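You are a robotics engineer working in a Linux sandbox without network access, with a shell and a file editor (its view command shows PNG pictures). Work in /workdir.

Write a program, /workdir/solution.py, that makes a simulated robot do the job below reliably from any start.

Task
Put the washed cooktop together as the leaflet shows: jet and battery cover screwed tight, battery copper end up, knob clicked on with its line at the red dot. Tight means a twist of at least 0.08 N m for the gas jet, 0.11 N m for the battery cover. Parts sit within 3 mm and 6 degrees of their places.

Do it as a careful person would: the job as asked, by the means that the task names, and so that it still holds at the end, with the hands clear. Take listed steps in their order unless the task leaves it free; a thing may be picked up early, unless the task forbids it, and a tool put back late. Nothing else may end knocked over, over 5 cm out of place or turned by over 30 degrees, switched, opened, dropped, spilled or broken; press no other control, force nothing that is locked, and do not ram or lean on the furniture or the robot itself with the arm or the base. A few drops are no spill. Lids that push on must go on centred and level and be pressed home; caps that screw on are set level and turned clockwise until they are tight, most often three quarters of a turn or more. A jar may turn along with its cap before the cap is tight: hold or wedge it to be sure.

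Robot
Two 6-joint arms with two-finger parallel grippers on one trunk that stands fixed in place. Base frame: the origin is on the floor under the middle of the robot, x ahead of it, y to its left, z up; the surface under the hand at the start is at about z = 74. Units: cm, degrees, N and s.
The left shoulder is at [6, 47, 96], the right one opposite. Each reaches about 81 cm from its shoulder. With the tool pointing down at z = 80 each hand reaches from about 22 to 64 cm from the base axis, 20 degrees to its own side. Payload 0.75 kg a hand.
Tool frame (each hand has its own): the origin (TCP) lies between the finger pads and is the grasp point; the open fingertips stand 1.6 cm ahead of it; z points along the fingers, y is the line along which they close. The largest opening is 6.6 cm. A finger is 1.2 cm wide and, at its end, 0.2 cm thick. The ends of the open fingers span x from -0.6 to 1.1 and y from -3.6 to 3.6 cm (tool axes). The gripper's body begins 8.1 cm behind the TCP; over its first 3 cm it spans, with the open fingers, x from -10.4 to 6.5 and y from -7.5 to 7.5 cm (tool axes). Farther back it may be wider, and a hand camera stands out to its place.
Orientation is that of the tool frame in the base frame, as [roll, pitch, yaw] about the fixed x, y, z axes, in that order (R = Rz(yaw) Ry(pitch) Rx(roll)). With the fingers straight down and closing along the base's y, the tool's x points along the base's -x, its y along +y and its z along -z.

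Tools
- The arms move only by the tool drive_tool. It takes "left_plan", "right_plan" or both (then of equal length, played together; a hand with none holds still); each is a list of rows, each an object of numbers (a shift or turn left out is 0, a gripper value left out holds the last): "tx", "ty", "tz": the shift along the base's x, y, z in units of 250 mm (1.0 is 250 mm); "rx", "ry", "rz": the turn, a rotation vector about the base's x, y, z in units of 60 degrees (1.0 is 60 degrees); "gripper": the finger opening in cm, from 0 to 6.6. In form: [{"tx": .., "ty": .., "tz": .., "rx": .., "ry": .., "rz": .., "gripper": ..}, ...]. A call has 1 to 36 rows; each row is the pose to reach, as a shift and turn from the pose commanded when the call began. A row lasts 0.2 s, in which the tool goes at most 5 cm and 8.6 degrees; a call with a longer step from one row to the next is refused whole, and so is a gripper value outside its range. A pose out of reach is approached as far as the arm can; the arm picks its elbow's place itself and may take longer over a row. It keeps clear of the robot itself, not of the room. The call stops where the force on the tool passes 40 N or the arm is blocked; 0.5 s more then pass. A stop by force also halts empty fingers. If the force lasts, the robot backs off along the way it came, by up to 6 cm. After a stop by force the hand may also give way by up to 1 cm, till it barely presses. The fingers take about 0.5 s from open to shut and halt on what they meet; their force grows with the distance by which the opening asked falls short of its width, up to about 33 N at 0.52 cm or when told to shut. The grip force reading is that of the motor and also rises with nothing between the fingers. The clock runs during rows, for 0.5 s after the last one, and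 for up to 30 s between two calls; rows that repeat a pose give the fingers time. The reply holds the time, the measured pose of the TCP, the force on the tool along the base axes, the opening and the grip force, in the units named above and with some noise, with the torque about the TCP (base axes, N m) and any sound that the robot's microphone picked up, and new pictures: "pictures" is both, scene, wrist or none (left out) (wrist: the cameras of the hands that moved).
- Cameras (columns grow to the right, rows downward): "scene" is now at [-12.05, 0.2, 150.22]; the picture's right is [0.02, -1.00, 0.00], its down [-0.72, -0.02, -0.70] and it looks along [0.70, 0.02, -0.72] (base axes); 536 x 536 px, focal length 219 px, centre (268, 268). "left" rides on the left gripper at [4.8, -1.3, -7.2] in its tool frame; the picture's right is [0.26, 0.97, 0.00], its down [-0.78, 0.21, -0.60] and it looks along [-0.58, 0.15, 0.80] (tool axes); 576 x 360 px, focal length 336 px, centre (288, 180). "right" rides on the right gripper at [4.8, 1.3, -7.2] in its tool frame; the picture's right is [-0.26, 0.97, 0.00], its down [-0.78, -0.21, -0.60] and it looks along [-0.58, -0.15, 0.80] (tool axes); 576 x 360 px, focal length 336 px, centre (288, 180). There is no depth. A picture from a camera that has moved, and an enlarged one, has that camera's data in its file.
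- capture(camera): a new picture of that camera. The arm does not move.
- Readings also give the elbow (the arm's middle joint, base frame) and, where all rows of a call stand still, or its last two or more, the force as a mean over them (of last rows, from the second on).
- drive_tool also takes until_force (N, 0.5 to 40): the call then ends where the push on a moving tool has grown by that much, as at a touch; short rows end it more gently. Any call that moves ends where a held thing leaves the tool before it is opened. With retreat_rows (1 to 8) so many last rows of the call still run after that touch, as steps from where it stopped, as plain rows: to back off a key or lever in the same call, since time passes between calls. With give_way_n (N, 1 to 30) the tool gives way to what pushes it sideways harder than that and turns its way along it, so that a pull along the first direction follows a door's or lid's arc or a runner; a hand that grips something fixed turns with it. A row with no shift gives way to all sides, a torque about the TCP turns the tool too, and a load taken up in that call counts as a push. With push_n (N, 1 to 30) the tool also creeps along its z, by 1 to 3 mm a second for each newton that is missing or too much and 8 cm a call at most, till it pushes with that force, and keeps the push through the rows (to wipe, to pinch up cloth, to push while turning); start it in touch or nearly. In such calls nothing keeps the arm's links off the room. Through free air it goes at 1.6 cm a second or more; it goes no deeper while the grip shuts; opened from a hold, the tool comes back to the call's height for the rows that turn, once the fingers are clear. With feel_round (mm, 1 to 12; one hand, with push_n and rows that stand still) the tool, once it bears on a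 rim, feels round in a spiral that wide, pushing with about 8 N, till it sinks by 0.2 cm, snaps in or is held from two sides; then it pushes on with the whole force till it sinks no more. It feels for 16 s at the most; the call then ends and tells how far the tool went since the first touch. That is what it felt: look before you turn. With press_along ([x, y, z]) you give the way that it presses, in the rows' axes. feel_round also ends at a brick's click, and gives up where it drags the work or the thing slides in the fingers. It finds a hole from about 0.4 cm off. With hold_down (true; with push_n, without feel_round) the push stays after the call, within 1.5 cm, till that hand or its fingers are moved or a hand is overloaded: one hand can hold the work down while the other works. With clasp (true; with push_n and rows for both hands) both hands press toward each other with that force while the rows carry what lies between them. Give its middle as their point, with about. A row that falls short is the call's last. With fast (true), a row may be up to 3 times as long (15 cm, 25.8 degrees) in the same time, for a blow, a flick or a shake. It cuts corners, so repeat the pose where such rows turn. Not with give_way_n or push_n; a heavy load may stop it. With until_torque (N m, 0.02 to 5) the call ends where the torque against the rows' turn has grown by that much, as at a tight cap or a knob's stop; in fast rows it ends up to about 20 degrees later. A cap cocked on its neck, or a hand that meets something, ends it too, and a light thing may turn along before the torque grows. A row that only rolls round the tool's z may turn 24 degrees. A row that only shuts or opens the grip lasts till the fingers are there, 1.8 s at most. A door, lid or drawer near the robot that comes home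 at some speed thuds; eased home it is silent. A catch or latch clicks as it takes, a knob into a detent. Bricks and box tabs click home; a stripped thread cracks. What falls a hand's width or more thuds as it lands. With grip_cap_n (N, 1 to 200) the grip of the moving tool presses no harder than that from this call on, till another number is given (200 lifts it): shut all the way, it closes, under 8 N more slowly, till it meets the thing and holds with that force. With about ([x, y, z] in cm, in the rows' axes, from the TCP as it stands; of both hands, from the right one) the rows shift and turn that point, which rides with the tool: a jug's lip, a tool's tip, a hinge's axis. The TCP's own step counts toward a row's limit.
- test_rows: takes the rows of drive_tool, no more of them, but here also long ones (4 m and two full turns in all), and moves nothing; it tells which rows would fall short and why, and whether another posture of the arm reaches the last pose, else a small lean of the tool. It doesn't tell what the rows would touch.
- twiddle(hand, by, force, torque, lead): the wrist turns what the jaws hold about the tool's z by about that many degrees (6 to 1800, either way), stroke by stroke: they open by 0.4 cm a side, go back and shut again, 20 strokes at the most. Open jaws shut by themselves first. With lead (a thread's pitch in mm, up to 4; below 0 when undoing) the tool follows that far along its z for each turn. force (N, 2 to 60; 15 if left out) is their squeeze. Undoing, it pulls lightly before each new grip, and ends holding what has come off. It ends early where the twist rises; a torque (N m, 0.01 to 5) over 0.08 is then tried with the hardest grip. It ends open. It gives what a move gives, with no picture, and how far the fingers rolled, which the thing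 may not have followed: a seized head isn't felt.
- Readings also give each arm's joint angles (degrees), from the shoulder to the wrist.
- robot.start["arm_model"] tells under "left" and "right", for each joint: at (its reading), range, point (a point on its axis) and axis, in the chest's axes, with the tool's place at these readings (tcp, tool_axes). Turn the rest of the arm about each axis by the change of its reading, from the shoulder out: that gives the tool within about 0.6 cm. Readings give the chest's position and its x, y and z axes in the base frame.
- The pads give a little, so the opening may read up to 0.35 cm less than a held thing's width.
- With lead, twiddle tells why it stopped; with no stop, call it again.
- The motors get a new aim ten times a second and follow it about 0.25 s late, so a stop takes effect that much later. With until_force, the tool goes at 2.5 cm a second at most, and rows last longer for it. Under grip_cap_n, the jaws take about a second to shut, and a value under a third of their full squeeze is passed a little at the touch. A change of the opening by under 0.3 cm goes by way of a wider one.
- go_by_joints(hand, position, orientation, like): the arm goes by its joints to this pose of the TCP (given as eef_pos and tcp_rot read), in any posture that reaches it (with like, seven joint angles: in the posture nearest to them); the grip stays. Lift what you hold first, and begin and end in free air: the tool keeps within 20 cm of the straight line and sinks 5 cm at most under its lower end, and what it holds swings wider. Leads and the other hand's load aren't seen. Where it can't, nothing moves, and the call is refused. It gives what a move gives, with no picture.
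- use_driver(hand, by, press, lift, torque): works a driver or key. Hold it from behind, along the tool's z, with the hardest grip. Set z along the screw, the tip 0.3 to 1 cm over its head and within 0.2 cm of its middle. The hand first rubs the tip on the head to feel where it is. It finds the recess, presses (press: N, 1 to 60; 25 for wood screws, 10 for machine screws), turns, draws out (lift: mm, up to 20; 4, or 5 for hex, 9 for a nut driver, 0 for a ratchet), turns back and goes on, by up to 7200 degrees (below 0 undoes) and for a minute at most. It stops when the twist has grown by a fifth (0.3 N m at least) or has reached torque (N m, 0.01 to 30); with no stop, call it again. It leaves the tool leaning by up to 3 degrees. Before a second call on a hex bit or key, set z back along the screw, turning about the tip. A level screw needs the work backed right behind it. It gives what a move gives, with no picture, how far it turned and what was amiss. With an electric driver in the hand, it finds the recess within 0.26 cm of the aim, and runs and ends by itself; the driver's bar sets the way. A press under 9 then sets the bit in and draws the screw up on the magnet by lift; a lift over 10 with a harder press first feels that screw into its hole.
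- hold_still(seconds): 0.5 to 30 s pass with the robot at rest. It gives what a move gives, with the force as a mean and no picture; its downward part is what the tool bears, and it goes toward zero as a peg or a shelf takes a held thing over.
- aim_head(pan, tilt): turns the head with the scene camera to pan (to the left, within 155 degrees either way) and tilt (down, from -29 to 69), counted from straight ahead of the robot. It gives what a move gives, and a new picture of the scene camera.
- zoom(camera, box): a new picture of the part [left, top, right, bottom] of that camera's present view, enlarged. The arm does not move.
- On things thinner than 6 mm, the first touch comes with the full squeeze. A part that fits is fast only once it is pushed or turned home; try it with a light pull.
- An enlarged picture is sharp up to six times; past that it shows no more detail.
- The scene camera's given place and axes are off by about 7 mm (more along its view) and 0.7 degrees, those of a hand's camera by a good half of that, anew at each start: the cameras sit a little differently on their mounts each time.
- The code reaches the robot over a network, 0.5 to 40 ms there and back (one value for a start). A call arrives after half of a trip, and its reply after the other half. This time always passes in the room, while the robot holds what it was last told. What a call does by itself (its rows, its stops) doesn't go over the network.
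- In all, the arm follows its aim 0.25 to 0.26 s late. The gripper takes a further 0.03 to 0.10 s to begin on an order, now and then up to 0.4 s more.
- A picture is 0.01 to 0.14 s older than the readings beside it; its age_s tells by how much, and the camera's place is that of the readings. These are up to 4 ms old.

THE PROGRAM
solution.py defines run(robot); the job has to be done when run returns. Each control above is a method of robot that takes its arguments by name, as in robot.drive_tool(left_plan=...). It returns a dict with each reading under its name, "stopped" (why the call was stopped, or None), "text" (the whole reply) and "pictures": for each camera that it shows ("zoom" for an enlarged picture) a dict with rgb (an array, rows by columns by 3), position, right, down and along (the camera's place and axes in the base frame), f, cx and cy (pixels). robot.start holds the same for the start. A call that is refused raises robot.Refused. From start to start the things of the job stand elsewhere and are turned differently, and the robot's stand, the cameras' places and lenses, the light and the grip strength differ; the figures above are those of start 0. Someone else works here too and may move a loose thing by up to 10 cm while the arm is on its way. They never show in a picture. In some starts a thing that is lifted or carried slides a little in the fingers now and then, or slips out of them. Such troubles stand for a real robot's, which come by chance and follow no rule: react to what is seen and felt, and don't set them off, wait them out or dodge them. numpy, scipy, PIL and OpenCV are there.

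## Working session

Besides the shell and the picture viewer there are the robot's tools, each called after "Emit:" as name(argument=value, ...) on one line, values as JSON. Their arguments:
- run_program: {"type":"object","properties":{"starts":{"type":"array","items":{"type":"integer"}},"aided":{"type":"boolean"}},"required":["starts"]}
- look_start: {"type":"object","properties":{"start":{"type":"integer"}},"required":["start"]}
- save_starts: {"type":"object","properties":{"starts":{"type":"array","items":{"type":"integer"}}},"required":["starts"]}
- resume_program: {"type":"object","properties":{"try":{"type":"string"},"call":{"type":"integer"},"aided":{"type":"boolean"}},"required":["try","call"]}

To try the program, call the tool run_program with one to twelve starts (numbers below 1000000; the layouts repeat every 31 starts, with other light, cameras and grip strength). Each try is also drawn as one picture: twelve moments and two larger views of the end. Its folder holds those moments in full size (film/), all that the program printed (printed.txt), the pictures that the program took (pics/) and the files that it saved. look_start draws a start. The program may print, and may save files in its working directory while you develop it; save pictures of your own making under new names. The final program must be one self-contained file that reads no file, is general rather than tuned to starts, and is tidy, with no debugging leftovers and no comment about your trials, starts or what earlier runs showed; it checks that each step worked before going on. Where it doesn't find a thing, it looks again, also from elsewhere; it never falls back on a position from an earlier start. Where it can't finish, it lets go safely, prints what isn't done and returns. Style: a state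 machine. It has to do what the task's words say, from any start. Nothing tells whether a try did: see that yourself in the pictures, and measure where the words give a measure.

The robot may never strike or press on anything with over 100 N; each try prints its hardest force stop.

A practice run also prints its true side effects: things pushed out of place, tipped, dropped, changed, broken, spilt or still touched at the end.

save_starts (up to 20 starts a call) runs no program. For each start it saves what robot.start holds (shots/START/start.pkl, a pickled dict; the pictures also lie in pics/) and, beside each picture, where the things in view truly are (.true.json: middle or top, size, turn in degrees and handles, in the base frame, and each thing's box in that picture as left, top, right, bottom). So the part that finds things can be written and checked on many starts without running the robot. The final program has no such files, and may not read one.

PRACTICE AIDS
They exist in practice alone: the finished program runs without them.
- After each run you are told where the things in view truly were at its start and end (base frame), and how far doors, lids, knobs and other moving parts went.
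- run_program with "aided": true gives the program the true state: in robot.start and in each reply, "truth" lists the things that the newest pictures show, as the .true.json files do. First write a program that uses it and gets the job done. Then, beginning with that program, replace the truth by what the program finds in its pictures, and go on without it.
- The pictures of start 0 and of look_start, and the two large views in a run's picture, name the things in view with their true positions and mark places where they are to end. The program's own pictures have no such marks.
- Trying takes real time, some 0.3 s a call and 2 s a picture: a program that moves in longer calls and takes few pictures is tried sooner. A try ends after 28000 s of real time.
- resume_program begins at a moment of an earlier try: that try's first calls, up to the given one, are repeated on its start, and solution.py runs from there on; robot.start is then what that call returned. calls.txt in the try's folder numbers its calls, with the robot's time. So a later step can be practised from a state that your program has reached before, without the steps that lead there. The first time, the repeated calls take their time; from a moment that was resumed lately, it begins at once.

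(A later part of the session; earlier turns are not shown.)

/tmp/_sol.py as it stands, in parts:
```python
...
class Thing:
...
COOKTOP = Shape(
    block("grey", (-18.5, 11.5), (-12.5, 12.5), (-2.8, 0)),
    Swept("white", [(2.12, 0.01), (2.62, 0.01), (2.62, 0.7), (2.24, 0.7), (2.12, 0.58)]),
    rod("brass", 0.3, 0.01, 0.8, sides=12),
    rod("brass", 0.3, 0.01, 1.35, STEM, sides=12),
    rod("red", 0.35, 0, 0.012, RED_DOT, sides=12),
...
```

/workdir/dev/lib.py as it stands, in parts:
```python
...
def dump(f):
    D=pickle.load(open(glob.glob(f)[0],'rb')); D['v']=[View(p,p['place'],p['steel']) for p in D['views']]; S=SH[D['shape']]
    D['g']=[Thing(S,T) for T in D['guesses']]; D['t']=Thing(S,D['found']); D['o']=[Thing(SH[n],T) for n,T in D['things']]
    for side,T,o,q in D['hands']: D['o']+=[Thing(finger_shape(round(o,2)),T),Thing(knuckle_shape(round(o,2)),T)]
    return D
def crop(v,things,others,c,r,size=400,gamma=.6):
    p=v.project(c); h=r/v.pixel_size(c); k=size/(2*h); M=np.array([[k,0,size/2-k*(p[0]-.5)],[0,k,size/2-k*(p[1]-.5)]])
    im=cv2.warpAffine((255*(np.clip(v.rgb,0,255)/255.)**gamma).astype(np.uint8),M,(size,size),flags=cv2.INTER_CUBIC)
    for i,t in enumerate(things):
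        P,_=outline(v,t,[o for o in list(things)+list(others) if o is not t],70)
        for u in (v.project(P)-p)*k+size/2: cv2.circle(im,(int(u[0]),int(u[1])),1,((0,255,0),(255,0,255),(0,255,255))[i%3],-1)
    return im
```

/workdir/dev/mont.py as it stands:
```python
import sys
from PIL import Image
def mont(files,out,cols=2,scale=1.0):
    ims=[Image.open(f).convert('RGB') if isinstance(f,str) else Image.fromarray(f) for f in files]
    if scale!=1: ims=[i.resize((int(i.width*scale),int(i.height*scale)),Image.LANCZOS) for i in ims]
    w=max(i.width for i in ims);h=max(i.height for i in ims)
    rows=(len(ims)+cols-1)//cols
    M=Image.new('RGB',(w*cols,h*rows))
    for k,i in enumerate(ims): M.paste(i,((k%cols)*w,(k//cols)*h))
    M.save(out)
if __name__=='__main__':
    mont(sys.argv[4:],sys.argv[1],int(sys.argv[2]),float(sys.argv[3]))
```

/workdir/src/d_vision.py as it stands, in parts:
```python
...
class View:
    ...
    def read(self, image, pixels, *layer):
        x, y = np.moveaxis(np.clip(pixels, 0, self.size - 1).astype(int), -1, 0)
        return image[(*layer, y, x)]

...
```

Emit:
run_program(starts=[4,1], aided=true)

```text
start 4: the program ran to its end; ended at 1150 s after 631 calls; force stops 8, the hardest at 48 N; side effects: gr knob is still touched; picture: runs/017_start4/film.png
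truly, at the start (base frame, cm): single-burner cooktop middle [43.0, -1.5, 78.3], turned -89.0 degrees; drip guard middle [50.6, 34.5, 75.2], turned -90.0 degrees; burner cup middle [33.0, 20.2, 76.3], turned 28.0 degrees; flame ring middle [37.1, 40.1, 75.1], turned 176.0 degrees; burner crown middle [42.9, 20.5, 75.9], turned -87.0 degrees; burner cap middle [53.8, -45.0, 75.4], turned 129.0 degrees; pan support finger middle [33.4, -25.8, 78.6], turned -88.0 degrees; pan support finger middle [39.4, -25.6, 78.6], turned -88.0 degrees; pan support finger middle [45.4, -25.3, 78.6], turned -88.0 degrees; pan support finger middle [34.0, -38.8, 78.6], turned -88.0 degrees; pan support finger middle [40.0, -38.6, 78.6], turned -88.0 degrees; igniter battery middle [46.1, -37.3, 76.9], turned -51.0 degrees; gas jet middle [71.0, -37.9, 75.0], turned 167.0 degrees; battery cover middle [39.3, 47.9, 75.3], turned 137.0 degrees; gas knob middle [51.7, -31.8, 75.8], turned -82.0 degrees; cream parts tray middle [44.6, 29.0, 74.8], turned -90.0 degrees
truly, at the end (base frame, cm): single-burner cooktop middle [43.0, -1.4, 78.3], turned -89.0 degrees; drip guard middle [50.6, 34.5, 75.2], turned -90.0 degrees; burner cup middle [33.0, 20.2, 76.3], turned 28.0 degrees; flame ring middle [37.1, 40.1, 75.1], turned 176.0 degrees; burner crown middle [42.9, 20.5, 75.9], turned -87.0 degrees; burner cap middle [53.8, -45.0, 75.4], turned 129.0 degrees; pan support finger middle [33.4, -25.8, 78.6], turned -88.0 degrees; pan support finger middle [39.4, -25.6, 78.6], turned -88.0 degrees; pan support finger middle [45.4, -25.3, 78.6], turned -88.0 degrees; pan support finger middle [34.0, -38.8, 78.6], turned -88.0 degrees; pan support finger middle [40.0, -38.6, 78.6], turned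 -88.0 degrees; igniter battery middle [31.1, 5.5, 80.5], turned 2.0 degrees; gas jet middle [45.6, -1.4, 81.9], turned -177.0 degrees; battery cover middle [39.3, 47.9, 75.3], turned 137.0 degrees; gas knob middle [30.3, -46.0, 104.0], turned -92.0 degrees; cream parts tray middle [44.2, -32.2, 75.7], turned -88.0 degrees
pick: the gas jet is not where it was
carry: the right arm was stopped: stopped in row 8 (right hand): the held thing left the tool; the commanded pose is now the measured one
click: the right arm was stopped: stopped in row 2 (right hand): the force on the tool passed its limit at 48 N (the readings are from after the stop); the commanded pose is now the measured one
click: the right arm was stopped: stopped in row 2 (right hand): the force on the tool passed its limit at 48 N (the readings are from after the stop); the commanded pose is now the measured one
click: the right arm was stopped: stopped in row 2 (right hand): the force on the tool passed its limit at 43 N (the readings are from after the stop); the commanded pose is now the measured one
click: the right arm was stopped: stopped in row 2 (right hand): the force on the tool passed its limit at 48 N (the readings are from after the stop); the commanded pose is now the measured one
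click: the right arm was stopped: stopped in row 2 (right hand): the force on the tool passed its limit at 43 N (the readings are from after the stop); the commanded pose is now the measured one
click: the right arm was stopped: stopped in row 2 (right hand): the force on the tool passed its limit at 44 N (the readings are from after the stop); the commanded pose is now the measured one
click: the right arm was stopped: stopped in row 2 (right hand): the force on the tool passed its limit at 46 N (the readings are from after the stop); the commanded pose is now the measured one
click: the right arm was stopped: stopped in row 2 (right hand): the force on the tool passed its limit at 48 N (the readings are from after the stop); the commanded pose is now the measured one
Not done: knob, battery cover

start 1: the program ran to its end; ended at 969 s after 432 calls; force stops 0; side effects: none; picture: runs/017_start1/film.png
truly, at the start (base frame, cm): single-burner cooktop middle [52.3, -1.0, 78.3], turned -89.0 degrees; drip guard middle [58.6, 37.3, 75.2], turned -84.0 degrees; burner cup middle [41.0, 25.2, 76.3], turned 179.0 degrees; flame ring middle [50.0, 21.5, 75.1], turned -123.0 degrees; burner crown middle [36.4, 37.8, 75.9], turned 87.0 degrees; burner cap middle [51.8, -17.8, 75.4], turned 104.0 degrees; pan support finger middle [39.1, -25.1, 78.6], turned -90.0 degrees; pan support finger middle [45.1, -25.1, 78.6], turned -90.0 degrees; pan support finger middle [51.1, -25.1, 78.6], turned -90.0 degrees; pan support finger middle [39.1, -38.1, 78.6], turned -90.0 degrees; pan support finger middle [45.1, -38.1, 78.6], turned -90.0 degrees; gas jet middle [45.6, -51.8, 75.0], turned 171.0 degrees; battery cover middle [42.7, 44.2, 75.7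], turned 33.0 degrees; gas knob middle [78.0, -34.4, 75.4], turned -44.0 degrees; cream parts tray middle [49.6, -32.0, 75.7], turned -90.0 degrees
truly, at the end (base frame, cm): single-burner cooktop middle [52.3, -1.0, 78.3], turned -89.0 degrees; drip guard middle [58.6, 37.3, 75.2], turned -84.0 degrees; burner cup middle [41.0, 25.2, 76.3], turned 179.0 degrees; flame ring middle [50.0, 21.5, 75.1], turned -123.0 degrees; burner crown middle [36.4, 37.8, 75.9], turned 87.0 degrees; burner cap middle [51.8, -17.8, 75.4], turned 104.0 degrees; pan support finger middle [39.1, -25.1, 78.6], turned -90.0 degrees; pan support finger middle [45.1, -25.1, 78.6], turned -90.0 degrees; pan support finger middle [51.1, -25.1, 78.6], turned -90.0 degrees; pan support finger middle [39.1, -38.1, 78.6], turned -90.0 degrees; pan support finger middle [45.1, -38.1, 78.6], turned -90.0 degrees; battery cover middle [42.7, 44.2, 75.7], turned 33.0 degrees; gas knob middle [78.0, -34.4, 75.4], turned -44.0 degrees; cream parts tray middle [49.6, -32.0, 75.7], turned -90.0 degrees; cream parts tray middle [49.4, 31.1, 74.8], turned -96.0 degrees
choose: there is no way to take hold of the knob
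choose: there is no way to take hold of the knob
choose: there is no way to take hold of the knob
choose: there is no way to take hold of the knob
choose: there is no way to take hold of the knob
choose: there is no way to take hold of the knob
choose: there is no way to take hold of the knob
choose: there is no way to take hold of the knob
Not done: knob, battery cover
```

```bash
cd /workdir && grep -v "reg \|search" runs/017_start4/trace.txt | cut -c1-330 | head -150
```

```text
   0.0 CALIBRATE gas jet
 124.3   W [45.06 -1.47 80.8   0.    0.    1.53]
 124.3   cpu 18.07
 124.3 SURVEY gas jet
 124.3   sought ['jet', 'battery', 'knob', 'cover'] () got ['jet', 'knob', 'battery'] cpu 11.85
 142.3   sought ['cover'] () got [] cpu 0.3
 146.2   sought ['cover'] () got [] cpu 0.3
 149.1   sought ['cover'] () got [] cpu 0.32
 152.1   sought ['cover'] () got [] cpu 0.25
 155.6   sought ['cover'] () got [] cpu 0.26
 158.5   sought ['cover'] () got [] cpu 0.27
 162.0   sought ['cover'] () got [] cpu 0.3
 164.9   sought ['cover'] () got [] cpu 0.36
 164.9   sought ['cover'] (True, 0.56) got ['cover'] cpu 9.58
 164.9   found [('support', [33.0, -25.9, 78.6], 0), ('support', [38.9, -25.6, 78.6], 0), ('support', [44.9, -25.3, 78.6], 0), ('support', [33.5, -38.9, 78.6], 0), ('support', [39.5, -38.6, 78.6], 0), ('jet', [70.5, -38.0, 75.0], 0), ('knob', [51.3, -31.9, 75.8], 0), ('battery', [45.7, -37.3, 76.9], 0), ('cover', [53.1, -44.8, 7
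 164.9   cpu 26.04
 164.9 CHOOSE gas jet
 186.7   snap o001_choose_jet.jpg score 0.63 moved [ 0.01 -0.01 -0.01 -0.58 -1.05  0.  ] at [ 70.48 -37.96  74.99] tilt 1.2
 186.7 PICK gas jet right pinch0 lean31 az-6 cost0.3
 192.4   snap o002_pick_jet.jpg score 0.0 moved [-0.54 -0.49 -0.    0.01 -0.01  0.  ] at [ 69.94 -38.45  74.99] tilt 1.2
 192.4 TROUBLE the gas jet is not where it was
 192.4 RECOVER gas jet
 192.4 SURVEY gas jet
 197.3   sought ['jet', 'battery', 'knob', 'cover'] () got ['jet', 'knob', 'battery'] cpu 13.88
 217.4   sought ['cover'] () got [] cpu 0.3
 221.4   sought ['cover'] () got [] cpu 0.39
 224.4   sought ['cover'] () got [] cpu 0.39
 227.5   sought ['cover'] () got [] cpu 0.3
 230.8   sought ['cover'] () got [] cpu 0.34
 233.8   sought ['cover'] () got [] cpu 0.29
 237.4   sought ['cover'] () got [] cpu 0.36
 240.4   sought ['cover'] () got [] cpu 0.37
 240.4   sought ['cover'] (True, 0.56) got ['cover'] cpu 10.03
 240.4   found [('support', [33.0, -25.9, 78.6], 0), ('support', [38.9, -25.6, 78.6], 0), ('support', [44.9, -25.4, 78.6], 0), ('support', [33.5, -38.9, 78.6], 0), ('support', [39.5, -38.6, 78.6], 0), ('jet', [74.8, -33.8, 75.0], 0), ('knob', [51.2, -31.9, 75.8], 0), ('battery', [45.7, -37.3, 76.9], 0), ('cover', [53.0, -44.8, 7
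 240.4   cpu 29.29
 240.4 CHOOSE gas jet
 261.7   snap o003_choose_jet.jpg score 0.74 moved [-0.07  0.04  0.03  0.33 -0.12 -0.  ] at [ 74.78 -33.76  75.03] tilt 0.36
 261.7 PICK gas jet right pinch0 lean36 az10 cost0.9
 267.9   snap o004_pick_jet.jpg score 0.75 moved [-0.06 -0.01  0.   -0.04 -0.12 -0.  ] at [ 74.72 -33.78  75.04] tilt 0.38
 272.6   settle right [ 0.02  0.01 -0.08 -0.08  0.13 -0.05] dt 3.2
 273.8   grip right 0 -> 1.71 23.2 
 275.9 CARRY gas jet
 278.2   STOP stopped in row 8 (right hand): the held thing left the tool; the commanded pose is now the measured one
 278.2 TROUBLE the right arm was stopped: stopped in row 8 (right hand): the held thing left the tool; the commanded pose is now the measured one
 278.2 RECOVER gas jet
 278.2 SURVEY gas jet
 283.2   sought ['jet', 'battery', 'knob', 'cover'] () got ['jet', 'knob', 'battery'] cpu 13.95
 303.5   sought ['cover'] () got [] cpu 0.31
 307.5   sought ['cover'] () got [] cpu 0.37
 310.4   sought ['cover'] () got [] cpu 0.38
 313.5   sought ['cover'] () got [] cpu 0.31
 316.9   sought ['cover'] () got [] cpu 0.35
 319.9   sought ['cover'] () got [] cpu 0.32
 323.4   sought ['cover'] () got [] cpu 0.38
 326.5   sought ['cover'] () got [] cpu 0.39
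 326.5   sought ['cover'] (True, 0.56) got ['cover'] cpu 10.24
 326.5   found [('support', [33.0, -25.9, 78.6], 0), ('support', [38.9, -25.6, 78.6], 0), ('support', [44.9, -25.4, 78.6], 0), ('support', [33.5, -38.9, 78.6], 0), ('support', [39.5, -38.6, 78.6], 0), ('jet', [72.5, -24.9, 75.0], 0), ('knob', [51.3, -31.9, 75.8], 0), ('battery', [45.7, -37.3, 76.9], 0), ('cover', [53.1, -44.8, 7
 326.5   cpu 29.7
 326.5 CHOOSE gas jet
 349.1   snap o005_choose_jet.jpg score 0.59 moved [-0.06 -0.01  0.01 -0.05  0.29  0.  ] at [ 72.44 -24.92  75.01] tilt 0.29
 349.1 PICK gas jet right pinch0 lean41 az38 cost1.6
 356.4   snap o006_pick_jet.jpg score 0.69 moved [-0.04  0.03  0.01  0.05 -0.1  -0.  ] at [ 72.4  -24.9   75.01] tilt 0.19
 362.1   settle right [0.   0.04 0.07 0.22 0.29 0.41] dt 4.2
 363.2   grip right 0 -> 1.71 23.4 
 365.3 CARRY gas jet
 380.6 ALIGN gas jet right pinch0 lean41 az21 cost2.5
 391.5   snap o007_align_jet.jpg score 0.5 moved [ 0.09  0.09  0.17 -0.57  0.83  0.  ] at [45.09 -1.28 83.91] tilt 1.0
 391.5   snap o008_align_jet.jpg score 0.52 moved [ -0.82  -0.24  -0.45 -19.86  49.64  -0.14] at [45.16 -1.22 83.81] tilt 5.47
 391.5   misplacement [0.21 2.01 5.47]
 395.3   settle right [-0.01  0.05  0.03  0.13 -0.23  0.08] dt 3.8
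 395.3   snap o009_align_jet.jpg score 0.63 moved [ 0.01 -0.14 -0.18  2.22 -4.91 -0.  ] at [44.97 -1.61 83.14] tilt 5.65
 395.3   misplacement [0.1  1.35 5.65]
 397.7   settle right [-0.02  0.04  0.01  0.03 -0.03  0.06] dt 2.4
 397.7   snap o010_align_jet.jpg score 0.65 moved [-0.01  0.08  0.04  0.2  -0.66 -0.  ] at [45.02 -1.36 83.36] tilt 0.73
 397.7   misplacement [0.12 1.56 0.73]
 400.0   settle right [ 0.03  0.01 -0.    0.09 -0.4   0.  ] dt 2.3
 400.0 INSERT gas jet
 400.9    push [ 0.02 -0.14 -0.1   0.08  0.52  0.14] h 1.1 F [-2.3 -2.5  3.8] 
 401.9    push [-0.04  0.05  0.09  0.39  0.55  0.51] h 0.89 F [-0.3  1.4  3.7] 
 402.8    push [-0.03  0.06  0.03  0.4   0.54  0.61] h 0.62 F [0.2 1.2 3.4] 
 403.7    push [0.03 0.04 0.01 0.44 0.44 0.71] h 0.33 F [0.4 1.3 4.3] 
 404.7    push [0.04 0.05 0.25 0.47 0.2  0.45] h 0.32 F [-3.7 -5.8  7. ] 
 405.6    push [0.06 0.06 0.24 0.51 0.11 0.45] h 0.31 F [-5.3 -6.6  9.6] 
 406.6    push [ 0.06  0.05  0.25  0.58 -0.22  0.18] h 0.31 F [-5.3 -3.1 12.5] 
 407.5    push [ 0.08  0.06  0.23  0.44 -0.27  0.75] h 0.29 F [-3.6 -0.6 13.4] 
 407.5 SCREW gas jet
 407.5 stroke 40 [{'centre': [45.5, -1.4, 82.1], 'yaw': 144.0, 'tilt': 0}]
 411.1   turned -40.01 off [0.08 0.01 0.29] tq [-0.35  0.03 -0.29] [ 0.18 -0.07  0.27] F [ -9.1 -14.8   9.3] [{'centre': [45.5, -1.4, 82.1], 'yaw': 104.0, 'tilt': 0}]
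 413.6   grip right 2.82 -> 2.79 0.1 
 417.4   settle right [-0.01 -0.09 -0.08 -0.4   0.15 -0.07] dt 1.8
 418.6   grip right 0 -> 1.67 23.5 
 419.5    push [ 0.04  0.01  0.27  0.11 -0.06  0.17] h 0.22 F [-1.4  0.1  8.9] 
 420.4    push [0.05 0.02 0.25 0.06 0.04 0.37] h 0.21 F [-3.4 -2.2 11.1] 
 424.8   turned -39.97 off [ 0.07 -0.01  0.22] tq [-0.43 -0.05 -0.18] [ 0.2  -0.02  0.3 ] F [ -6.8 -12.7   7.2] [{'centre': [45.5, -1.4, 82.1], 'yaw': 64.0, 'tilt': 0}]
 427.3   grip right 2.82 -> 2.76 0.1 
 431.1   settle right [ 0.02 -0.02  0.02 -0.06 -0.39  0.1 ] dt 1.8
 432.3   grip right 0 -> 1.67 23.2 
 433.2    push [ 0.04  0.    0.28 -0.07 -0.02  0.33] h 0.24 F [-1.6 -0.8  9.5] 
 434.2    push [0.06 0.01 0.23 0.08 0.17 0.44] h 0.22 F [-4.6 -4.4 12.5] 
 438.1   turned -40.91 off [ 0.13 -0.01  0.23] tq [-0.44 -0.17 -0.21] [0.25 0.07 0.21] F [ -6.5 -12.8   7.7] [{'centre': [45.5, -1.4, 82.1], 'yaw': 24.0, 'tilt': 0}]
 440.6   grip right 2.82 -> 2.76 0.0 
 444.7   settle right [-0.03  0.04  0.03 -0.11  0.06 -0.17] dt 2.1
 445.8   grip right 0 -> 1.71 22.6 
 446.7    push [ 0.03  0.02  0.28 -0.12  0.08  0.44] h 0.26 F [-1.6 -0.1  8.8] 
 447.7    push [ 0.06  0.03  0.24  0.1  -0.05  0.47] h 0.25 F [-3.5 -1.1 12. ] 
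 452.0   turned -40.27 off [ 0.16 -0.02  0.23] tq [-0.43  0.1  -0.3 ] [ 0.19 -0.18  0.2 ] F [ -8.4 -16.3   7.9] [{'centre': [45.5, -1.4, 82.1], 'yaw': -16.0, 'tilt': 0}]
 454.1   grip right 2.82 -> 2.79 0.0 
 456.1   settle right [ 0.04 -0.    0.1   0.33  0.16  0.04] dt 0.0
 457.2   grip right 0 -> 1.67 22.3 
 458.1    push [0.05 0.02 0.28 0.13 0.07 0.24] h 0.32 F [-2.1 -2.   7.5] 
 459.1    push [0.05 0.02 0.25 0.2  0.11 0.3 ] h 0.32 F [-3.1 -1.6  9.3] 
 462.6   turned -40.84 off [ 0.18 -0.01  0.32] tq [-0.44  0.06 -0.3 ] [ 0.13 -0.18  0.29] F [ -7.8 -15.3   6.2] [{'centre': [45.5, -1.4, 82.1], 'yaw': -57.0, 'tilt': 0}]
 465.2   grip right 2.82 -> 2.79 0.1 
 469.9   settle right [0.01 0.01 0.07 0.22 0.23 0.07] dt 2.8
 471.1   grip right 0 -> 1.67 23.0 
 472.0    push [ 0.05  0.    0.27 -0.01  0.02  0.6 ] h 0.36 F [-3.1 -0.6  9.2] 
 472.9    push [ 0.05  0.01  0.24  0.1  -0.05  0.67] h 0.35 F [-3.6 -1.3 10.7] 
 477.2   turned -41.38 off [ 0.12 -0.01  0.38] tq [-0.41  0.1  -0.31] [ 0.2  -0.17  0.22] F [ -6.2 -12.    5.9] [{'centre': [45.5, -1.4, 82.1], 'yaw': -97.0, 'tilt': 0}]
 479.8   grip right 2.82 -> 2.79 0.1 
 481.7   settle right [ 0.08  0.01 -0.04  0.45  0.09 -0.3 ] dt 0.0
 482.9   grip right 0 -> 1.71 22.9 
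 483.8    push [ 0.04  0.01  0.27 -0.06  0.12  0.71] h 0.32 F [-2.3 -0.6  9.5] 
 484.7    push [0.04 0.02 0.24 0.06 0.05 0.57] h 0.31 F [-4.9 -5.  11.8] 
 488.3   turned -41.31 off [ 0.17 -0.02  0.29] tq [-0.24  0.15 -0.09] [ 0.13 -0.14  0.27] F [ -7.3 -15.7   6.5] [{'centre': [45.5, -1.4, 82.0], 'yaw': -137.0, 'tilt': 0}]
 490.8   grip right 2.82 -> 2.79 0.2 
 494.6   settle right [-0.01 -0.05 -0.1  -0.4   0.16  0.03] dt 1.8
 495.8   grip right 0 -> 1.67 22.7 
 496.7    push [0.03 0.   0.28 0.06 0.04 0.17] h 0.18 F [-4.5 -4.   7.1] 
 497.6    push [0.05 0.01 0.25 0.06 0.04 0.17] h 0.18 F [-5.4 -5.  11.1] 
 501.6   turned -40.64 off [ 0.06 -0.    0.16] tq [-0.42  0.11 -0.27] [ 0.14 -0.19  0.27] F [ -9.6 -16.6   6.3] [{'centre': [45.5, -1.4, 82.0], 'yaw': -178.0, 'tilt': 0}]
 504.1   grip right 2.82 -> 2.79 0.1 
 507.0   settle right [ 0.07  0.07 -0.06  0.16  0.19 -0.1 ] dt 0.9
 508.1   grip right 0 -> 1.67 22.7 
 509.1    push [ 0.04  0.01  0.27 -0.    0.    0.1 ] h 0.07 F [-2.5 -1.3  7.9] 
 510.0    push [ 0.07  0.03  0.28 -0.05  0.11  0.2 ] h 0.1 F [-5.9 -6.9 11. ] 
 514.0   turned -40.94 off [ 0.2  -0.04  0.07] tq [-0.38 -0.22 -0.2 ] [ 0.23 -0.14  0.29] F [ -6.1 -13.6   6.5] [{'centre': [45.5, -1.4, 82.0], 'yaw': 142.0, 'tilt': 0}]
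 516.3   grip right 2.82 -> 2.79 0.1 
 519.2   settle right [ 0.02 -0.04 -0.07 -0.26 -0.14 -0.07] dt 1.0
 520.3   grip right 0 -> 1.71 22.7 
 521.2    push [0.04 0.01 0.28 0.2  0.1  0.1 ] h -0.01 F [-2.8 -2.9  9.6] 
 522.2    push [ 0.05  0.01  0.24  0.31  0.03 -0.03] h -0.02 F [-4.6 -3.6 11.9] 
 525.7   turned -40.2 off [ 0.09 -0.02 -0.04] tq [-0.4   0.17 -0.28] [ 0.23 -0.14  0.28] F [ -7.2 -15.1   7.1] [{'centre': [45.5, -1.4, 82.0], 'yaw': 102.0, 'tilt': 0}]
 528.3   grip right 2.82 -> 2.79 0.0 
 531.1   settle right [ 0.06  0.01 -0.02  0.11 -0.07  0.17] dt 0.9
 532.3   grip right 0 -> 1.67 23.3 
 533.2    push [ 0.05  0.02  0.27  0.27 -0.22  0.24] h -0.07 F [-1.5  1.4  9.7] 
 534.1    push [ 0.06  0.01  0.25  0.33 -0.18  0.5 ] h -0.07 F [-2.3  1.5 10.7] 
 538.1   turned -41.01 off [ 0.2  -0.04 -0.07] tq [-0.44  0.02 -0.25] [ 0.25 -0.11  0.29] F [ -5.8 -12.7   8.1] [{'centre': [45.5, -1.4, 82.0], 'yaw': 61.0, 'tilt': 0}]
 540.6   grip right 2.82 -> 2.76 0.0 
 544.5   settle right [ 0.03  0.02  0.04  0.03 -0.24  0.03] dt 1.9
```

View /workdir/runs/017_start4/film.png

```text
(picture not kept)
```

```bash
cd /workdir && grep -v "reg \|search\|sought" runs/017_start4/trace.txt | awk '$1>544 && $1<830' | grep -v "grip right 2.82\|settle" | cut -c1-220 | head -120
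```

```text
 545.6   grip right 0 -> 1.67 23.0 
 546.5    push [ 0.06 -0.    0.26  0.02 -0.21  0.74] h -0.05 F [-2.4 -0.8 10.7] 
 547.5    push [ 0.04 -0.    0.25  0.28 -0.09  0.61] h -0.06 F [-3.6 -4.8 10.4] 
 551.0   turned -40.74 off [ 0.21 -0.05 -0.05] tq [-0.38 -0.28 -0.04] [ 0.18 -0.13  0.27] F [ -6.4 -14.2   9.1] [{'centre': [45.5, -1.4, 82.0], 'yaw': 22.0, 'tilt': 0}]
 558.5   grip right 0 -> 1.71 23.5 
 559.4    push [ 0.04  0.01  0.26  0.18 -0.02  0.34] h -0.16 F [-5.5 -5.7  8.8] 
 560.4    push [ 0.06  0.02  0.25  0.2  -0.25  0.37] h -0.16 F [-3.8 -0.9 12.3] 
 564.7   turned -39.96 off [ 0.01  0.   -0.16] tq [-0.37  0.1  -0.31] [ 0.2  -0.13  0.31] F [ -6.3 -12.4   6.4] [{'centre': [45.5, -1.5, 82.0], 'yaw': -17.0, 'tilt': 0}]
 573.1   grip right 0 -> 1.67 22.6 
 574.1    push [ 0.05  0.03  0.28  0.22 -0.12  0.44] h -0.08 F [-4.  -0.8 11.6] 
 575.0    push [ 0.06  0.04  0.25  0.53 -0.1   0.31] h -0.07 F [-3.6 -2.5 11.6] 
 578.5   turned -40.03 off [ 0.2  -0.02 -0.1 ] tq [-0.45  0.09 -0.25] [ 0.08 -0.07  0.28] F [ -5.2 -12.7   9.1] [{'centre': [45.5, -1.4, 82.0], 'yaw': -58.0, 'tilt': 0}]
 585.1   grip right 0 -> 1.67 23.0 
 586.0    push [0.05 0.   0.27 0.06 0.04 0.27] h -0.22 F [-2.4 -2.3  9.8] 
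 587.0    push [ 0.05  0.01  0.25  0.11 -0.06  0.17] h -0.21 F [-5.5 -4.5 11.2] 
 590.9   turned -40.54 off [ 0.14 -0.02 -0.25] tq [-0.23  0.16 -0.2 ] [ 0.25 -0.06  0.27] F [ -7.1 -14.8   8.2] [{'centre': [45.5, -1.4, 82.0], 'yaw': -97.0, 'tilt': 0}]
 596.5   grip right 0 -> 1.71 23.1 
 597.5    push [ 0.04 -0.    0.27 -0.12  0.07  0.44] h -0.34 F [-5.1 -3.6  9.6] 
 598.4    push [0.06 0.   0.24 0.21 0.24 0.47] h -0.36 F [-4.6 -3.3 12.4] 
 602.8   turned -40.47 off [ 0.1  -0.02 -0.35] tq [-0.42 -0.07 -0.15] [ 0.11 -0.07  0.28] F [ -7.1 -13.3   8.1] [{'centre': [45.5, -1.4, 81.9], 'yaw': -136.0, 'tilt': 0}]
 610.7   grip right 0 -> 1.67 23.2 
 611.6    push [ 0.06  0.02  0.26  0.27 -0.22  0.23] h -0.32 F [-5.4 -4.6 12. ] 
 612.5    push [ 0.05  0.01  0.25  0.22 -0.12  0.34] h -0.33 F [-6.3 -7.9 12.2] 
 615.7   turned -40.53 off [ 0.09  0.   -0.34] tq [-0.33 -0.16 -0.13] [ 0.04 -0.2   0.32] F [ -7.  -14.1  10.3] [{'centre': [45.5, -1.4, 81.9], 'yaw': -177.0, 'tilt': 0}]
 623.2   grip right 0 -> 1.67 22.6 
 624.1    push [ 0.04  0.01  0.29 -0.    0.01  0.2 ] h -0.35 F [-6.1 -6.7 10.8] 
 625.0    push [0.05 0.01 0.24 0.06 0.04 0.17] h -0.36 F [-5.1 -3.8 13.6] 
 625.0 CHECK gas jet
 629.9   snap o011_check_jet.jpg score 0.67 moved [-0.08 -0.    0.48 -0.2   0.18  0.  ] at [45.07 -1.44 81.92] tilt 0.33
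 629.9   misplacement [0.03 0.12 0.33]
 629.9 CHOOSE battery
 643.8   snap o012_choose_battery.jpg score 0.58 moved [-0.09  0.05  0.06 -0.38 -0.07  0.  ] at [ 45.62 -37.28  76.96] tilt 0.38
 643.8 PICK battery right pinch0 lean6 az5 cost0.0
 655.6   snap o013_pick_battery.jpg score 0.61 moved [-0.01  0.01 -0.01  0.11 -0.15  0.  ] at [ 45.61 -37.27  76.96] tilt 0.35
 659.6   grip right 0 -> 1.27 22.8 
 662.3 CARRY battery
 668.9 ALIGN battery right pinch0 lean6 az61 cost0.0
 676.9   snap o014_align_battery.jpg score 0.6 moved [ 0.12  0.16  0.25 -0.49 -0.41  0.01] at [30.61  5.43 85.61] tilt 1.02
 676.9   snap o015_align_battery.jpg score 0.59 moved [ -1.46  -2.81  -1.21 -42.8   22.32  -0.43] at [30.61  5.43 85.61] tilt 1.05
 676.9   misplacement [0.05 4.81 1.02]
 685.3 INSERT battery
 686.2    push [ 0.02  0.18  0.11 -0.8   0.18  0.32] h 4.12 F [ 8.9 16.9  0.5] 
 687.1    push [-0.2   0.18 -0.2  -0.54  0.72  0.11] h 3.62 F [ 9.1 20.3 -0.2] 
 688.1    push [-0.06  0.29  0.3  -0.31  0.28  0.07] h 3.61 F [ 7.6 17.1  2.6] 
 689.0    push [-0.05  0.29  0.25  0.14  0.06  0.09] h 3.61 F [ 7.2 17.5  3.7] 
 690.0    push [-0.03  0.29  0.24  0.19 -0.07 -0.03] h 3.6 F [4.3 9.9 4.9] 
 690.9    push [ 0.03  0.3   0.24  0.42 -0.29 -0.14] h 3.59 F [ 6.  14.5  6.7] 
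 692.3 ALIGN battery right pinch0 lean6 az61 cost0.0
 698.5   snap o016_align_battery.jpg score 0.53 moved [-0.11 -0.16 -0.2   0.35  0.49  0.01] at [30.55  5.52 85.  ] tilt 0.86
 698.5   snap o017_align_battery.jpg score 0.53 moved [ -1.55  -2.86  -1.81 -41.98  23.06   0.27] at [30.55  5.53 85.  ] tilt 0.88
 698.5   misplacement [0.22 4.2  0.88]
 701.9 INSERT battery
 702.8    push [ 0.03 -0.07 -0.32  0.25 -0.26 -0.02] h 3.7 F [1.2 2.  3.1] 
 703.8    push [-0.02 -0.14 -0.33 -0.16  0.05  0.  ] h 3.08 F [-3.2 -7.4  2.1] 
 704.7    push [-0.   -0.1  -0.38 -0.07  0.01  0.02] h 2.4 F [0.6 1.  3.5] 
 705.6    push [ 0.   -0.06 -0.24 -0.07  0.01 -0.07] h 1.86 F [0.7 1.6 3.4] 
 706.6    push [-0.05 -0.13 -0.35 -0.39  0.27 -0.05] h 1.21 F [-3.7 -9.8  1. ] 
 707.5    push [-0.03 -0.11 -0.33 -0.38  0.28 -0.04] h 0.58 F [1.1 1.5 4.6] 
 708.4    push [-0.06 -0.1  -0.26 -0.38  0.28 -0.03] h 0.02 F [0.4 2.  3.5] 
 708.4 CHECK battery
 710.5   grip right 2.5 -> 2.48 0.2 
 712.5   snap o018_check_battery.jpg score 0.71 moved [ 0.06  0.06 -0.3   0.23 -0.95  0.01] at [30.54  5.32 80.52] tilt 0.69
 712.5   misplacement [ 0.04 -0.28  0.69]
 712.5 CHOOSE knob
 726.7   snap o019_choose_knob.jpg score 0.64 moved [-0.05 -0.    0.05  0.03 -0.64  1.38] at [ 51.19 -31.85  75.85] tilt 0.64
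 726.7 PICK knob right pinch0 lean5 az-170 cost0.0
 732.6   snap o020_pick_knob.jpg score 0.66 moved [-0.02  0.03  0.   -0.02 -0.43 -0.55] at [ 51.16 -31.82  75.85] tilt 1.07
 736.4   grip right 0 -> 1.4 23.3 
 738.5 CARRY knob
 744.5 ALIGN knob right pinch0 lean6 az-178 cost0.0
 765.6   snap o021_align_knob.jpg score 0.51 moved [ 0.1   0.    0.18 -0.24  1.67 -0.1 ] at [31.34 -8.63 84.8 ] tilt 2.02
 765.6   snap o022_align_knob.jpg score 0.51 moved [-1.31 -0.04 -0.46 -1.39 49.73 -0.48] at [31.34 -8.63 84.8 ] tilt 2.08
 765.6   misplacement [0.05 2.59 2.03]
 769.6 INSERT knob
 770.5    push [ 0.07  0.01  0.01 -1.01  0.28 -0.2 ] h 1.8 F [1.6 1.6 4.9] 
 771.5    push [-0.11  0.09 -0.02 -0.52  0.53  0.37] h 1.48 F [ 1.  -0.8  5.2] 
 772.4    push [ 0.05  0.07  0.14 -0.49  0.12 -0.13] h 1.31 F [3.5 5.3 0.7] 
 773.4    push [-0.03 -0.02 -0.24 -0.49  0.23 -0.01] h 0.77 F [ 0.  -0.8  3.2] 
 774.3    push [ 0.04  0.04 -0.05 -0.49  0.13 -0.11] h 0.42 F [0.2 0.5 4.2] 
 775.2    push [ 0.03  0.03  0.11 -0.38  0.04 -0.11] h 0.23 F [2.2 1.2 6. ] 
 776.2   SOUND heard: snap
 776.2    push [ 0.04 -0.    0.04 -0.48  0.03 -0.1 ] h 0.11 F [ 1.2 -0.1  9.3] 
 776.2 CLICK knob
 777.1    push [0.05 0.02 0.38 0.32 0.21 0.25] h 0.1 F [ 0.8  0.3 17.3] 
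 778.0    push [ 0.09  0.01  0.35  0.15 -0.21  0.06] h 0.05 F [-2.5 -4.3 19.7] 
 779.0    push [ 0.13  0.01  0.29  0.26 -0.4   0.06] h -0.07 F [-1.  -2.8 24.7] 
 779.9    push [ 0.15  0.02  0.38  0.47 -0.59 -0.05] h -0.09 F [-2.9 -5.4 29.8] 
 780.9    push [ 0.16  0.02  0.4   0.69 -0.78 -0.16] h -0.09 F [-4.9 -8.  37.1] 
 781.8   STOP stopped in row 2 (right hand): the force on the tool passed its limit at 48 N (the readings are from after the stop); the commanded pose is now the measured one
 781.8 TROUBLE the right arm was stopped: stopped in row 2 (right hand): the force on the tool passed its limit at 48 N (the readings are from after the stop); the commanded pose is now the measured one
 781.8 RECOVER knob
 781.8 CARRY knob
 790.1   SOUND heard: pop
 791.5 ALIGN knob right pinch0 lean4 az179 cost0.0
 802.2   snap o023_align_knob.jpg score 0.49 moved [-0.01  0.04  0.14 -0.38  0.07  0.98] at [31.16 -8.78 84.85] tilt 0.81
 802.2   snap o024_align_knob.jpg score 0.48 moved [-1.22  0.   -0.55 -1.94 48.03  0.59] at [31.16 -8.79 84.85] tilt 0.82
 802.2   misplacement [0.19 2.64 1.09]
 806.9 INSERT knob
 807.8    push [ 0.    0.05  0.19 -0.08  0.13 -0.19] h 1.87 F [1.6 1.8 3.6] 
 808.7    push [ 0.05  0.02  0.04 -0.07  0.03 -0.09] h 1.66 F [0.2 1.7 3.9] 
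 809.7    push [ 0.03 -0.03 -0.01 -0.07  0.03 -0.08] h 1.35 F [0.5 1.6 4.8] 
 810.6    push [ 0.06 -0.    0.11  0.04 -0.15  0.32] h 1.16 F [1.2 2.7 4.2] 
 811.5    push [ 0.07 -0.01 -0.02  0.25 -0.24 -0.09] h 0.83 F [0.3 0.4 4. ] 
 812.5    push [ 0.06 -0.02  0.07  0.26 -0.34 -0.08] h 0.6 F [1.3 2.  4.3] 
 813.4    push [ 0.06  0.01 -0.07  0.15 -0.25 -0.17] h 0.24 F [1.1 0.4 3.6] 
 814.4    push [ 0.05  0.03  0.12  0.25 -0.13  0.22] h 0.19 F [-1.1 -1.4  6.8] 
 815.3   SOUND heard: snap
 815.3    push [ 0.1   0.03  0.03  0.36 -0.22  0.22] h 0.1 F [1.4 1.6 8.3] 
 815.3 CLICK knob
 816.2    push [ 0.12  0.05  0.39  0.27 -0.54  0.03] h 0.09 F [ 2.   1.6 16. ] 
 817.2    push [ 0.13  0.06  0.4   0.78 -0.7   0.  ] h 0.09 F [ 0.4  0.  20.2] 
 818.1    push [ 0.13  0.06  0.4   0.99 -0.79 -0.11] h 0.09 F [-1.  -2.  23.7] 
 819.0    push [ 0.15  0.06  0.39  1.09 -0.89 -0.11] h 0.08 F [-1.7 -3.5 31.1] 
 820.0    push [ 0.16  0.08  0.39  1.2  -0.98 -0.11] h 0.07 F [-2.8 -7.2 37.1] 
 820.9   STOP stopped in row 2 (right hand): the force on the tool passed its limit at 48 N (the readings are from after the stop); the commanded pose is now the measured one
 820.9 TROUBLE the right arm was stopped: stopped in row 2 (right hand): the force on the tool passed its limit at 48 N (the readings are from after the stop); the commanded pose is now the measured one
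 820.9 RECOVER knob
 820.9 CARRY knob
 829.7   SOUND heard: pop
```

```bash
cd /workdir && grep -v "reg \|search" runs/017_start1/trace.txt | grep -v "grip right 2.82\|settle\|push\|grip right 0 -> 1.[67]" | cut -c1-250 | head -90
```

```text
   0.0 CALIBRATE gas jet
 115.8   W [54.97 -0.1  80.8  -0.    0.    1.68]
 115.8   cpu 15.56
 115.8 SURVEY gas jet
 115.8   sought ['jet', 'battery', 'knob', 'cover'] () got ['jet', 'knob', 'battery'] cpu 12.74
 134.7   sought ['cover'] () got [] cpu 0.28
 138.6   sought ['cover'] () got [] cpu 0.34
 141.8   sought ['cover'] () got [] cpu 0.36
 144.7   sought ['cover'] () got [] cpu 0.28
 149.4   sought ['cover'] () got [] cpu 0.25
 152.5   sought ['cover'] () got [] cpu 0.23
 154.9   sought ['cover'] () got [] cpu 0.27
 157.6   sought ['cover'] () got [] cpu 0.26
 157.6   sought ['cover'] (True, 0.56) got ['cover'] cpu 10.35
 157.6   found [('support', [39.6, -24.6, 78.6], 0), ('support', [45.6, -24.5, 78.6], 0), ('support', [51.6, -24.4, 78.6], 0), ('support', [39.8, -37.6, 78.6], 0), ('support', [45.8, -37.5, 78.6], 0), ('jet', [46.5, -51.2, 75.0], 0), ('knob', [78.7, 
 157.6   cpu 27.56
 157.6 CHOOSE gas jet
 181.9   snap o001_choose_jet.jpg score 0.62 moved [ 0.06  0.12  0.05 -0.2  -0.39 -0.  ] at [ 46.6  -51.12  75.05] tilt 0.44
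 181.9 PICK gas jet right pinch0 lean42 az25 cost1.2
 195.3   snap o002_pick_jet.jpg score 0.68 moved [-0.03 -0.1   0.01  0.07  0.01  0.  ] at [ 46.58 -51.22  75.06] tilt 0.4
 202.2 CARRY gas jet
 209.5 ALIGN gas jet right pinch0 lean41 az81 cost1.7
 218.9   snap o003_align_jet.jpg score 0.49 moved [ 0.05  0.12  0.09 -4.17  0.38  0.04] at [54.85 -0.04 83.28] tilt 5.39
 218.9   snap o004_align_jet.jpg score 0.53 moved [ -0.1   -0.87  -0.42 -51.71   7.63   0.34] at [54.85 -0.04 83.28] tilt 5.49
 218.9   misplacement [0.15 1.48 5.49]
 223.4   snap o005_align_jet.jpg score 0.62 moved [-0.02 -0.18 -0.1   3.76 -0.88 -0.05] at [54.96 -0.37 83.32] tilt 4.09
 223.4   misplacement [0.19 1.52 4.09]
 226.7   snap o006_align_jet.jpg score 0.63 moved [-0.    0.01 -0.03  0.12 -0.13  0.  ] at [55.   -0.11 83.27] tilt 0.8
 226.7   misplacement [0.04 1.47 0.8 ]
 226.7 INSERT gas jet
 234.4 SCREW gas jet
 234.4 stroke 70 [{'centre': [54.8, -0.9, 82.1], 'yaw': -135.0, 'tilt': 0}]
 238.0   turned -70.74 off [ 0.02 -0.04  0.33] tq [0.06 0.28 0.14] [0.4  0.22 0.2 ] F [-11.2 -14.7   2.9] [{'centre': [54.8, -0.9, 82.1], 'yaw': 154.0, 'tilt': 0}]
 249.5   turned -71.29 off [ 0.1  -0.05  0.39] tq [-0.23  0.24  0.15] [0.41 0.21 0.2 ] F [-11.5 -14.6   3.8] [{'centre': [54.8, -0.9, 82.1], 'yaw': 83.0, 'tilt': 0}]
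 261.0   turned -70.38 off [ 0.05 -0.04  0.21] tq [-0.31  0.2   0.17] [0.47 0.18 0.21] F [-12.6 -15.4   3.3] [{'centre': [54.8, -0.9, 82.1], 'yaw': 11.0, 'tilt': 0}]
 273.4   turned -70.83 off [ 0.16 -0.02  0.23] tq [0.   0.15 0.11] [0.47 0.12 0.23] F [ -8.6 -11.6   3.3] [{'centre': [54.8, -0.9, 82.0], 'yaw': -61.0, 'tilt': 0}]
 289.8   turned -70.36 off [ 0.06 -0.05  0.26] tq [0.04 0.06 0.05] [0.43 0.15 0.27] F [-12.1 -15.8   4. ] [{'centre': [54.8, -1.0, 82.0], 'yaw': -131.0, 'tilt': 0}]
 303.2   turned -70.8 off [ 0.12 -0.07  0.28] tq [-0.25  0.18  0.18] [0.57 0.12 0.33] F [-14.9 -18.4   4.2] [{'centre': [54.8, -1.0, 82.0], 'yaw': 156.0, 'tilt': 0}]
 316.6   turned -70.51 off [ 0.1  -0.07  0.31] tq [-0.26  0.19  0.11] [0.55 0.13 0.24] F [ -9.5 -14.2   1.4] [{'centre': [54.8, -1.0, 82.0], 'yaw': 84.0, 'tilt': 0}]
 331.1   turned -70.3 off [ 0.12 -0.09  0.28] tq [-0.06  0.12  0.04] [ 0.51 -0.01  0.32] F [-12.8 -15.9   5.2] [{'centre': [54.8, -1.0, 82.0], 'yaw': 14.0, 'tilt': 0}]
 344.6   turned -71.13 off [ 0.13 -0.06  0.35] tq [-0.21  0.19  0.15] [0.47 0.17 0.29] F [-11.2 -13.3   4.7] [{'centre': [54.8, -1.0, 81.9], 'yaw': -60.0, 'tilt': 0}]
 357.0   turned -70.99 off [ 0.08 -0.1   0.33] tq [-0.23  0.2   0.14] [0.5  0.15 0.23] F [-12.2 -15.9   3. ] [{'centre': [54.8, -1.0, 81.9], 'yaw': -131.0, 'tilt': 0}]
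 366.8 CHECK gas jet
 370.8   snap o007_check_jet.jpg score 0.6 moved [-0.02 -0.11 -0.18 -0.04  0.08  0.  ] at [54.99 -0.09 81.9 ] tilt 0.96
 370.8   misplacement [0.03 0.1  0.96]
 370.8 CHOOSE battery
 386.7   snap o008_choose_battery.jpg score 0.52 moved [-0.01  0.02  0.07 -0.64 -0.02 -0.  ] at [ 51.48 -44.39  76.97] tilt 0.64
 386.7 PICK battery right pinch0 lean23 az39 cost0.2
 394.0   snap o009_pick_battery.jpg score 0.54 moved [-0.02 -0.02 -0.01 -0.05  0.07 -0.  ] at [ 51.47 -44.4   76.96] tilt 0.69
 397.9   grip right 0 -> 1.29 22.9 
 400.6 CARRY battery
 408.1 ALIGN battery right pinch0 lean23 az61 cost0.1
 418.0   snap o010_align_battery.jpg score 0.49 moved [-0.02  0.11  0.35  0.97 -0.13 -0.  ] at [40.44  6.74 85.57] tilt 0.55
 418.0   snap o011_align_battery.jpg score 0.49 moved [ -1.6   -2.83  -1.15 -41.32  22.57   0.23] at [40.44  6.74 85.57] tilt 0.56
 418.0   misplacement [0.09 4.77 0.56]
 420.6 INSERT battery
 433.6 CHECK battery
 435.6   grip right 2.5 -> 2.46 0.1 
 437.6   snap o012_check_battery.jpg score 0.64 moved [-0.05 -0.09 -0.69 -1.48  0.95  0.01] at [40.48  6.72 80.52] tilt 0.26
 437.6   misplacement [ 0.04 -0.28  0.26]
 437.6 CHOOSE knob
 451.7   snap o013_choose_knob.jpg score 0.56 moved [-0.04  0.07  0.06 -0.56  0.05 -2.31] at [ 78.68 -33.18  75.47] tilt 0.56
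 451.7 TROUBLE there is no way to take hold of the knob
 451.7 RECOVER knob
 451.7 SURVEY knob
 458.8   sought ['knob', 'cover'] () got ['knob'] cpu 13.93
 479.1   sought ['cover'] () got [] cpu 0.31
 483.0   sought ['cover'] () got [] cpu 0.34
 485.6   sought ['cover'] () got [] cpu 0.37
 488.6   sought ['cover'] () got [] cpu 0.27
 491.7   sought ['cover'] () got [] cpu 0.3
 494.8   sought ['cover'] () got [] cpu 0.28
 497.4   sought ['cover'] () got [] cpu 0.34
 500.2   sought ['cover'] () got [] cpu 0.29
 500.2   sought ['cover'] (True, 0.56) got ['cover'] cpu 11.8
 500.2   found [('support', [39.6, -24.6, 78.6], 0), ('support', [45.6, -24.5, 78.6], 0), ('support', [51.6, -24.4, 78.6], 0), ('support', [39.8, -37.6, 78.6], 0), ('support', [45.8, -37.5, 78.6], 0), ('knob', [78.7, -33.3, 75.4], 0), ('cover', [52.0
 500.2   cpu 30.86
 500.2 CHOOSE knob
 525.7   snap o014_choose_knob.jpg score 0.57 moved [-0.05  0.07  0.05  0.11 -0.09 -1.34] at [ 78.66 -33.2   75.46] tilt 0.14
 525.7 TROUBLE there is no way to take hold of the knob
 525.7 RECOVER knob
 525.7 SURVEY knob
 532.7   sought ['knob', 'cover'] () got ['knob'] cpu 13.69
 552.5   sought ['cover'] () got [] cpu 0.31
 556.5   sought ['cover'] () got [] cpu 0.33
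 559.0   sought ['cover'] () got [] cpu 0.38
 562.1   sought ['cover'] () got [] cpu 0.33
 565.2   sought ['cover'] () got [] cpu 0.33
 568.3   sought ['cover'] () got [] cpu 0.28
 571.0   sought ['cover'] () got [] cpu 0.33
```

```bash
cd /workdir; grep "settle" runs/017_start4/trace.txt | awk '$1>640 && $1<810'; python - <<'E'
exec(open('dev/lib.py').read())
rows=[]
for f in ['runs/017_start1/o003*.pkl','runs/017_start1/o005*.pkl','runs/017_start4/o021*.pkl']:
    D=dump(f); ims=[crop(v,[D['t']],D['o'],D['t'].centre,2.2 if D['shape']=='jet' else 3.5,330) for v in D['v']]
    while len(ims)<3: ims.append(ims[0]*0)
    rows.append(np.hstack(ims))
Image.fromarray(np.vstack(rows)).save('/tmp/a.png')
E
```

```text
 658.4   settle right [-0.02  0.03 -0.15  0.15  0.24  0.33] dt 1.3
 685.3   settle right [-0.01  0.02  0.11 -1.29  0.3  -0.07] dt 8.4
 701.9   settle right [-0.    0.03  0.12  0.51 -0.16  0.07] dt 3.4
 735.2   settle right [-0.04 -0.03 -0.06  0.13 -0.25  0.07] dt 1.3
 769.6   settle right [ 0.05  0.    0.04 -1.02  0.37 -0.21] dt 4.0
 806.9   settle right [ 0.02  0.04 -0.07 -0.18  0.12  0.11] dt 4.7
```

View /tmp/a.png

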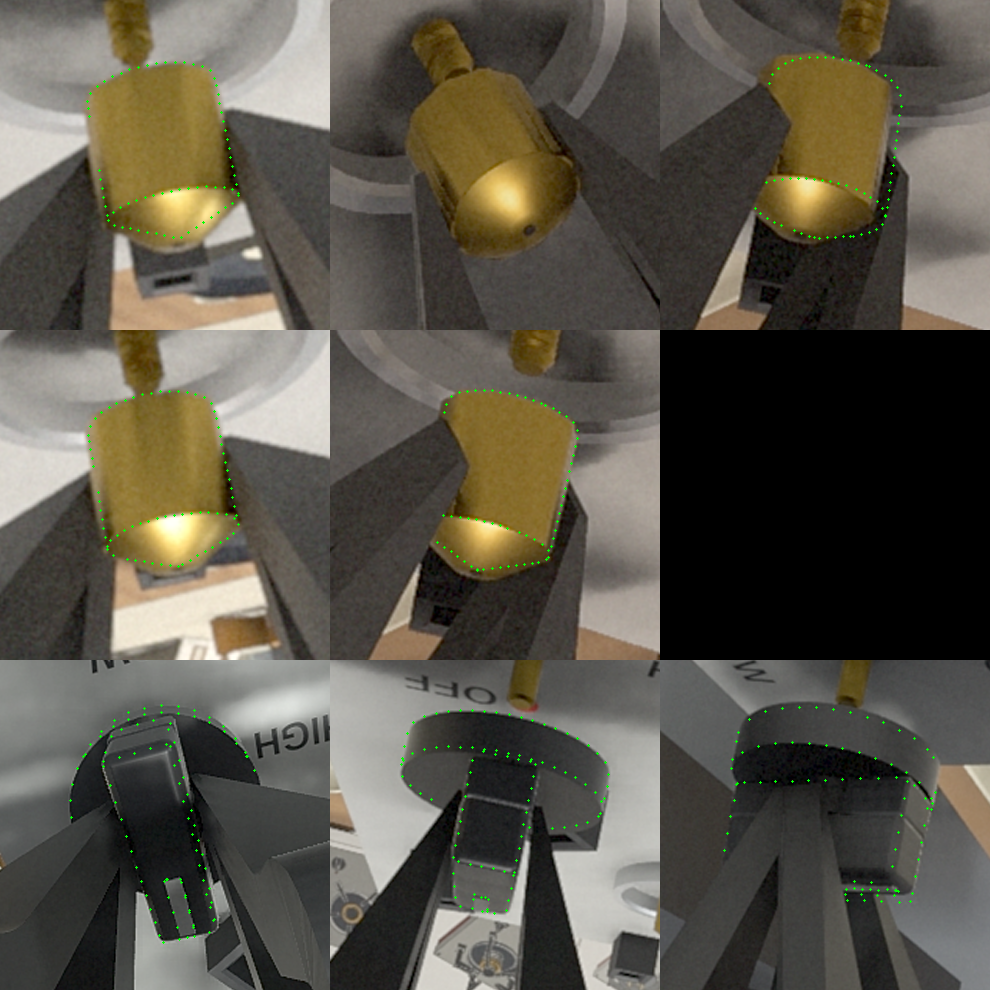

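```bash
cd /workdir && grep -B4 "o003_align\|o021_align" runs/017_start1/trace.txt runs/017_start4/trace.txt | grep "reg\|snap" | cut -c1-150; python - <<'E'
exec(open('dev/lib.py').read())
rows=[]
D=dump('runs/017_start1/o003*.pkl'); W=Thing(COOKTOP,D['W'])
rows.append(np.hstack([crop(v,[D['t'],W],[],D['t'].centre-[0,0,1],4,420) for v in D['v']]))
D=dump('runs/017_start4/o019*.pkl'); D2=dump('runs/017_start4/o020*.pkl')
rows.append(np.hstack([crop(v,[D['t']],[],D['t'].centre,3,420,.45) for v in D['v']]+[crop(D2['v'][0],[D2['t']],[],D['t'].centre,3,420,.45)]))
Image.fromarray(np.vstack(rows)).save('/tmp/a.png')
E
```

```text
runs/017_start1/trace.txt- 218.9   reg 0.83 [ 0.06 -0.03  0.02]
runs/017_start1/trace.txt- 218.9   reg 0.8 [0.01 0.03 0.01]
runs/017_start1/trace.txt- 218.9   reg 0.86 [ 0.03  0.06 -0.01]
runs/017_start1/trace.txt: 218.9   snap o003_align_jet.jpg score 0.49 moved [ 0.05  0.12  0.09 -4.17  0.38  0.04] at [54.85 -0.04 83.28] tilt 5.39
runs/017_start4/trace.txt- 765.6   reg 0.97 [0.03 0.02 0.  ]
runs/017_start4/trace.txt- 765.6   reg 0.77 [-0.04  0.01 -0.04]
runs/017_start4/trace.txt- 765.6   reg 0.9 [ 0.07 -0.02 -0.04]
runs/017_start4/trace.txt: 765.6   snap o021_align_knob.jpg score 0.51 moved [ 0.1   0.    0.18 -0.24  1.67 -0.1 ] at [31.34 -8.63 84.8 ] tilt 2.02
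```

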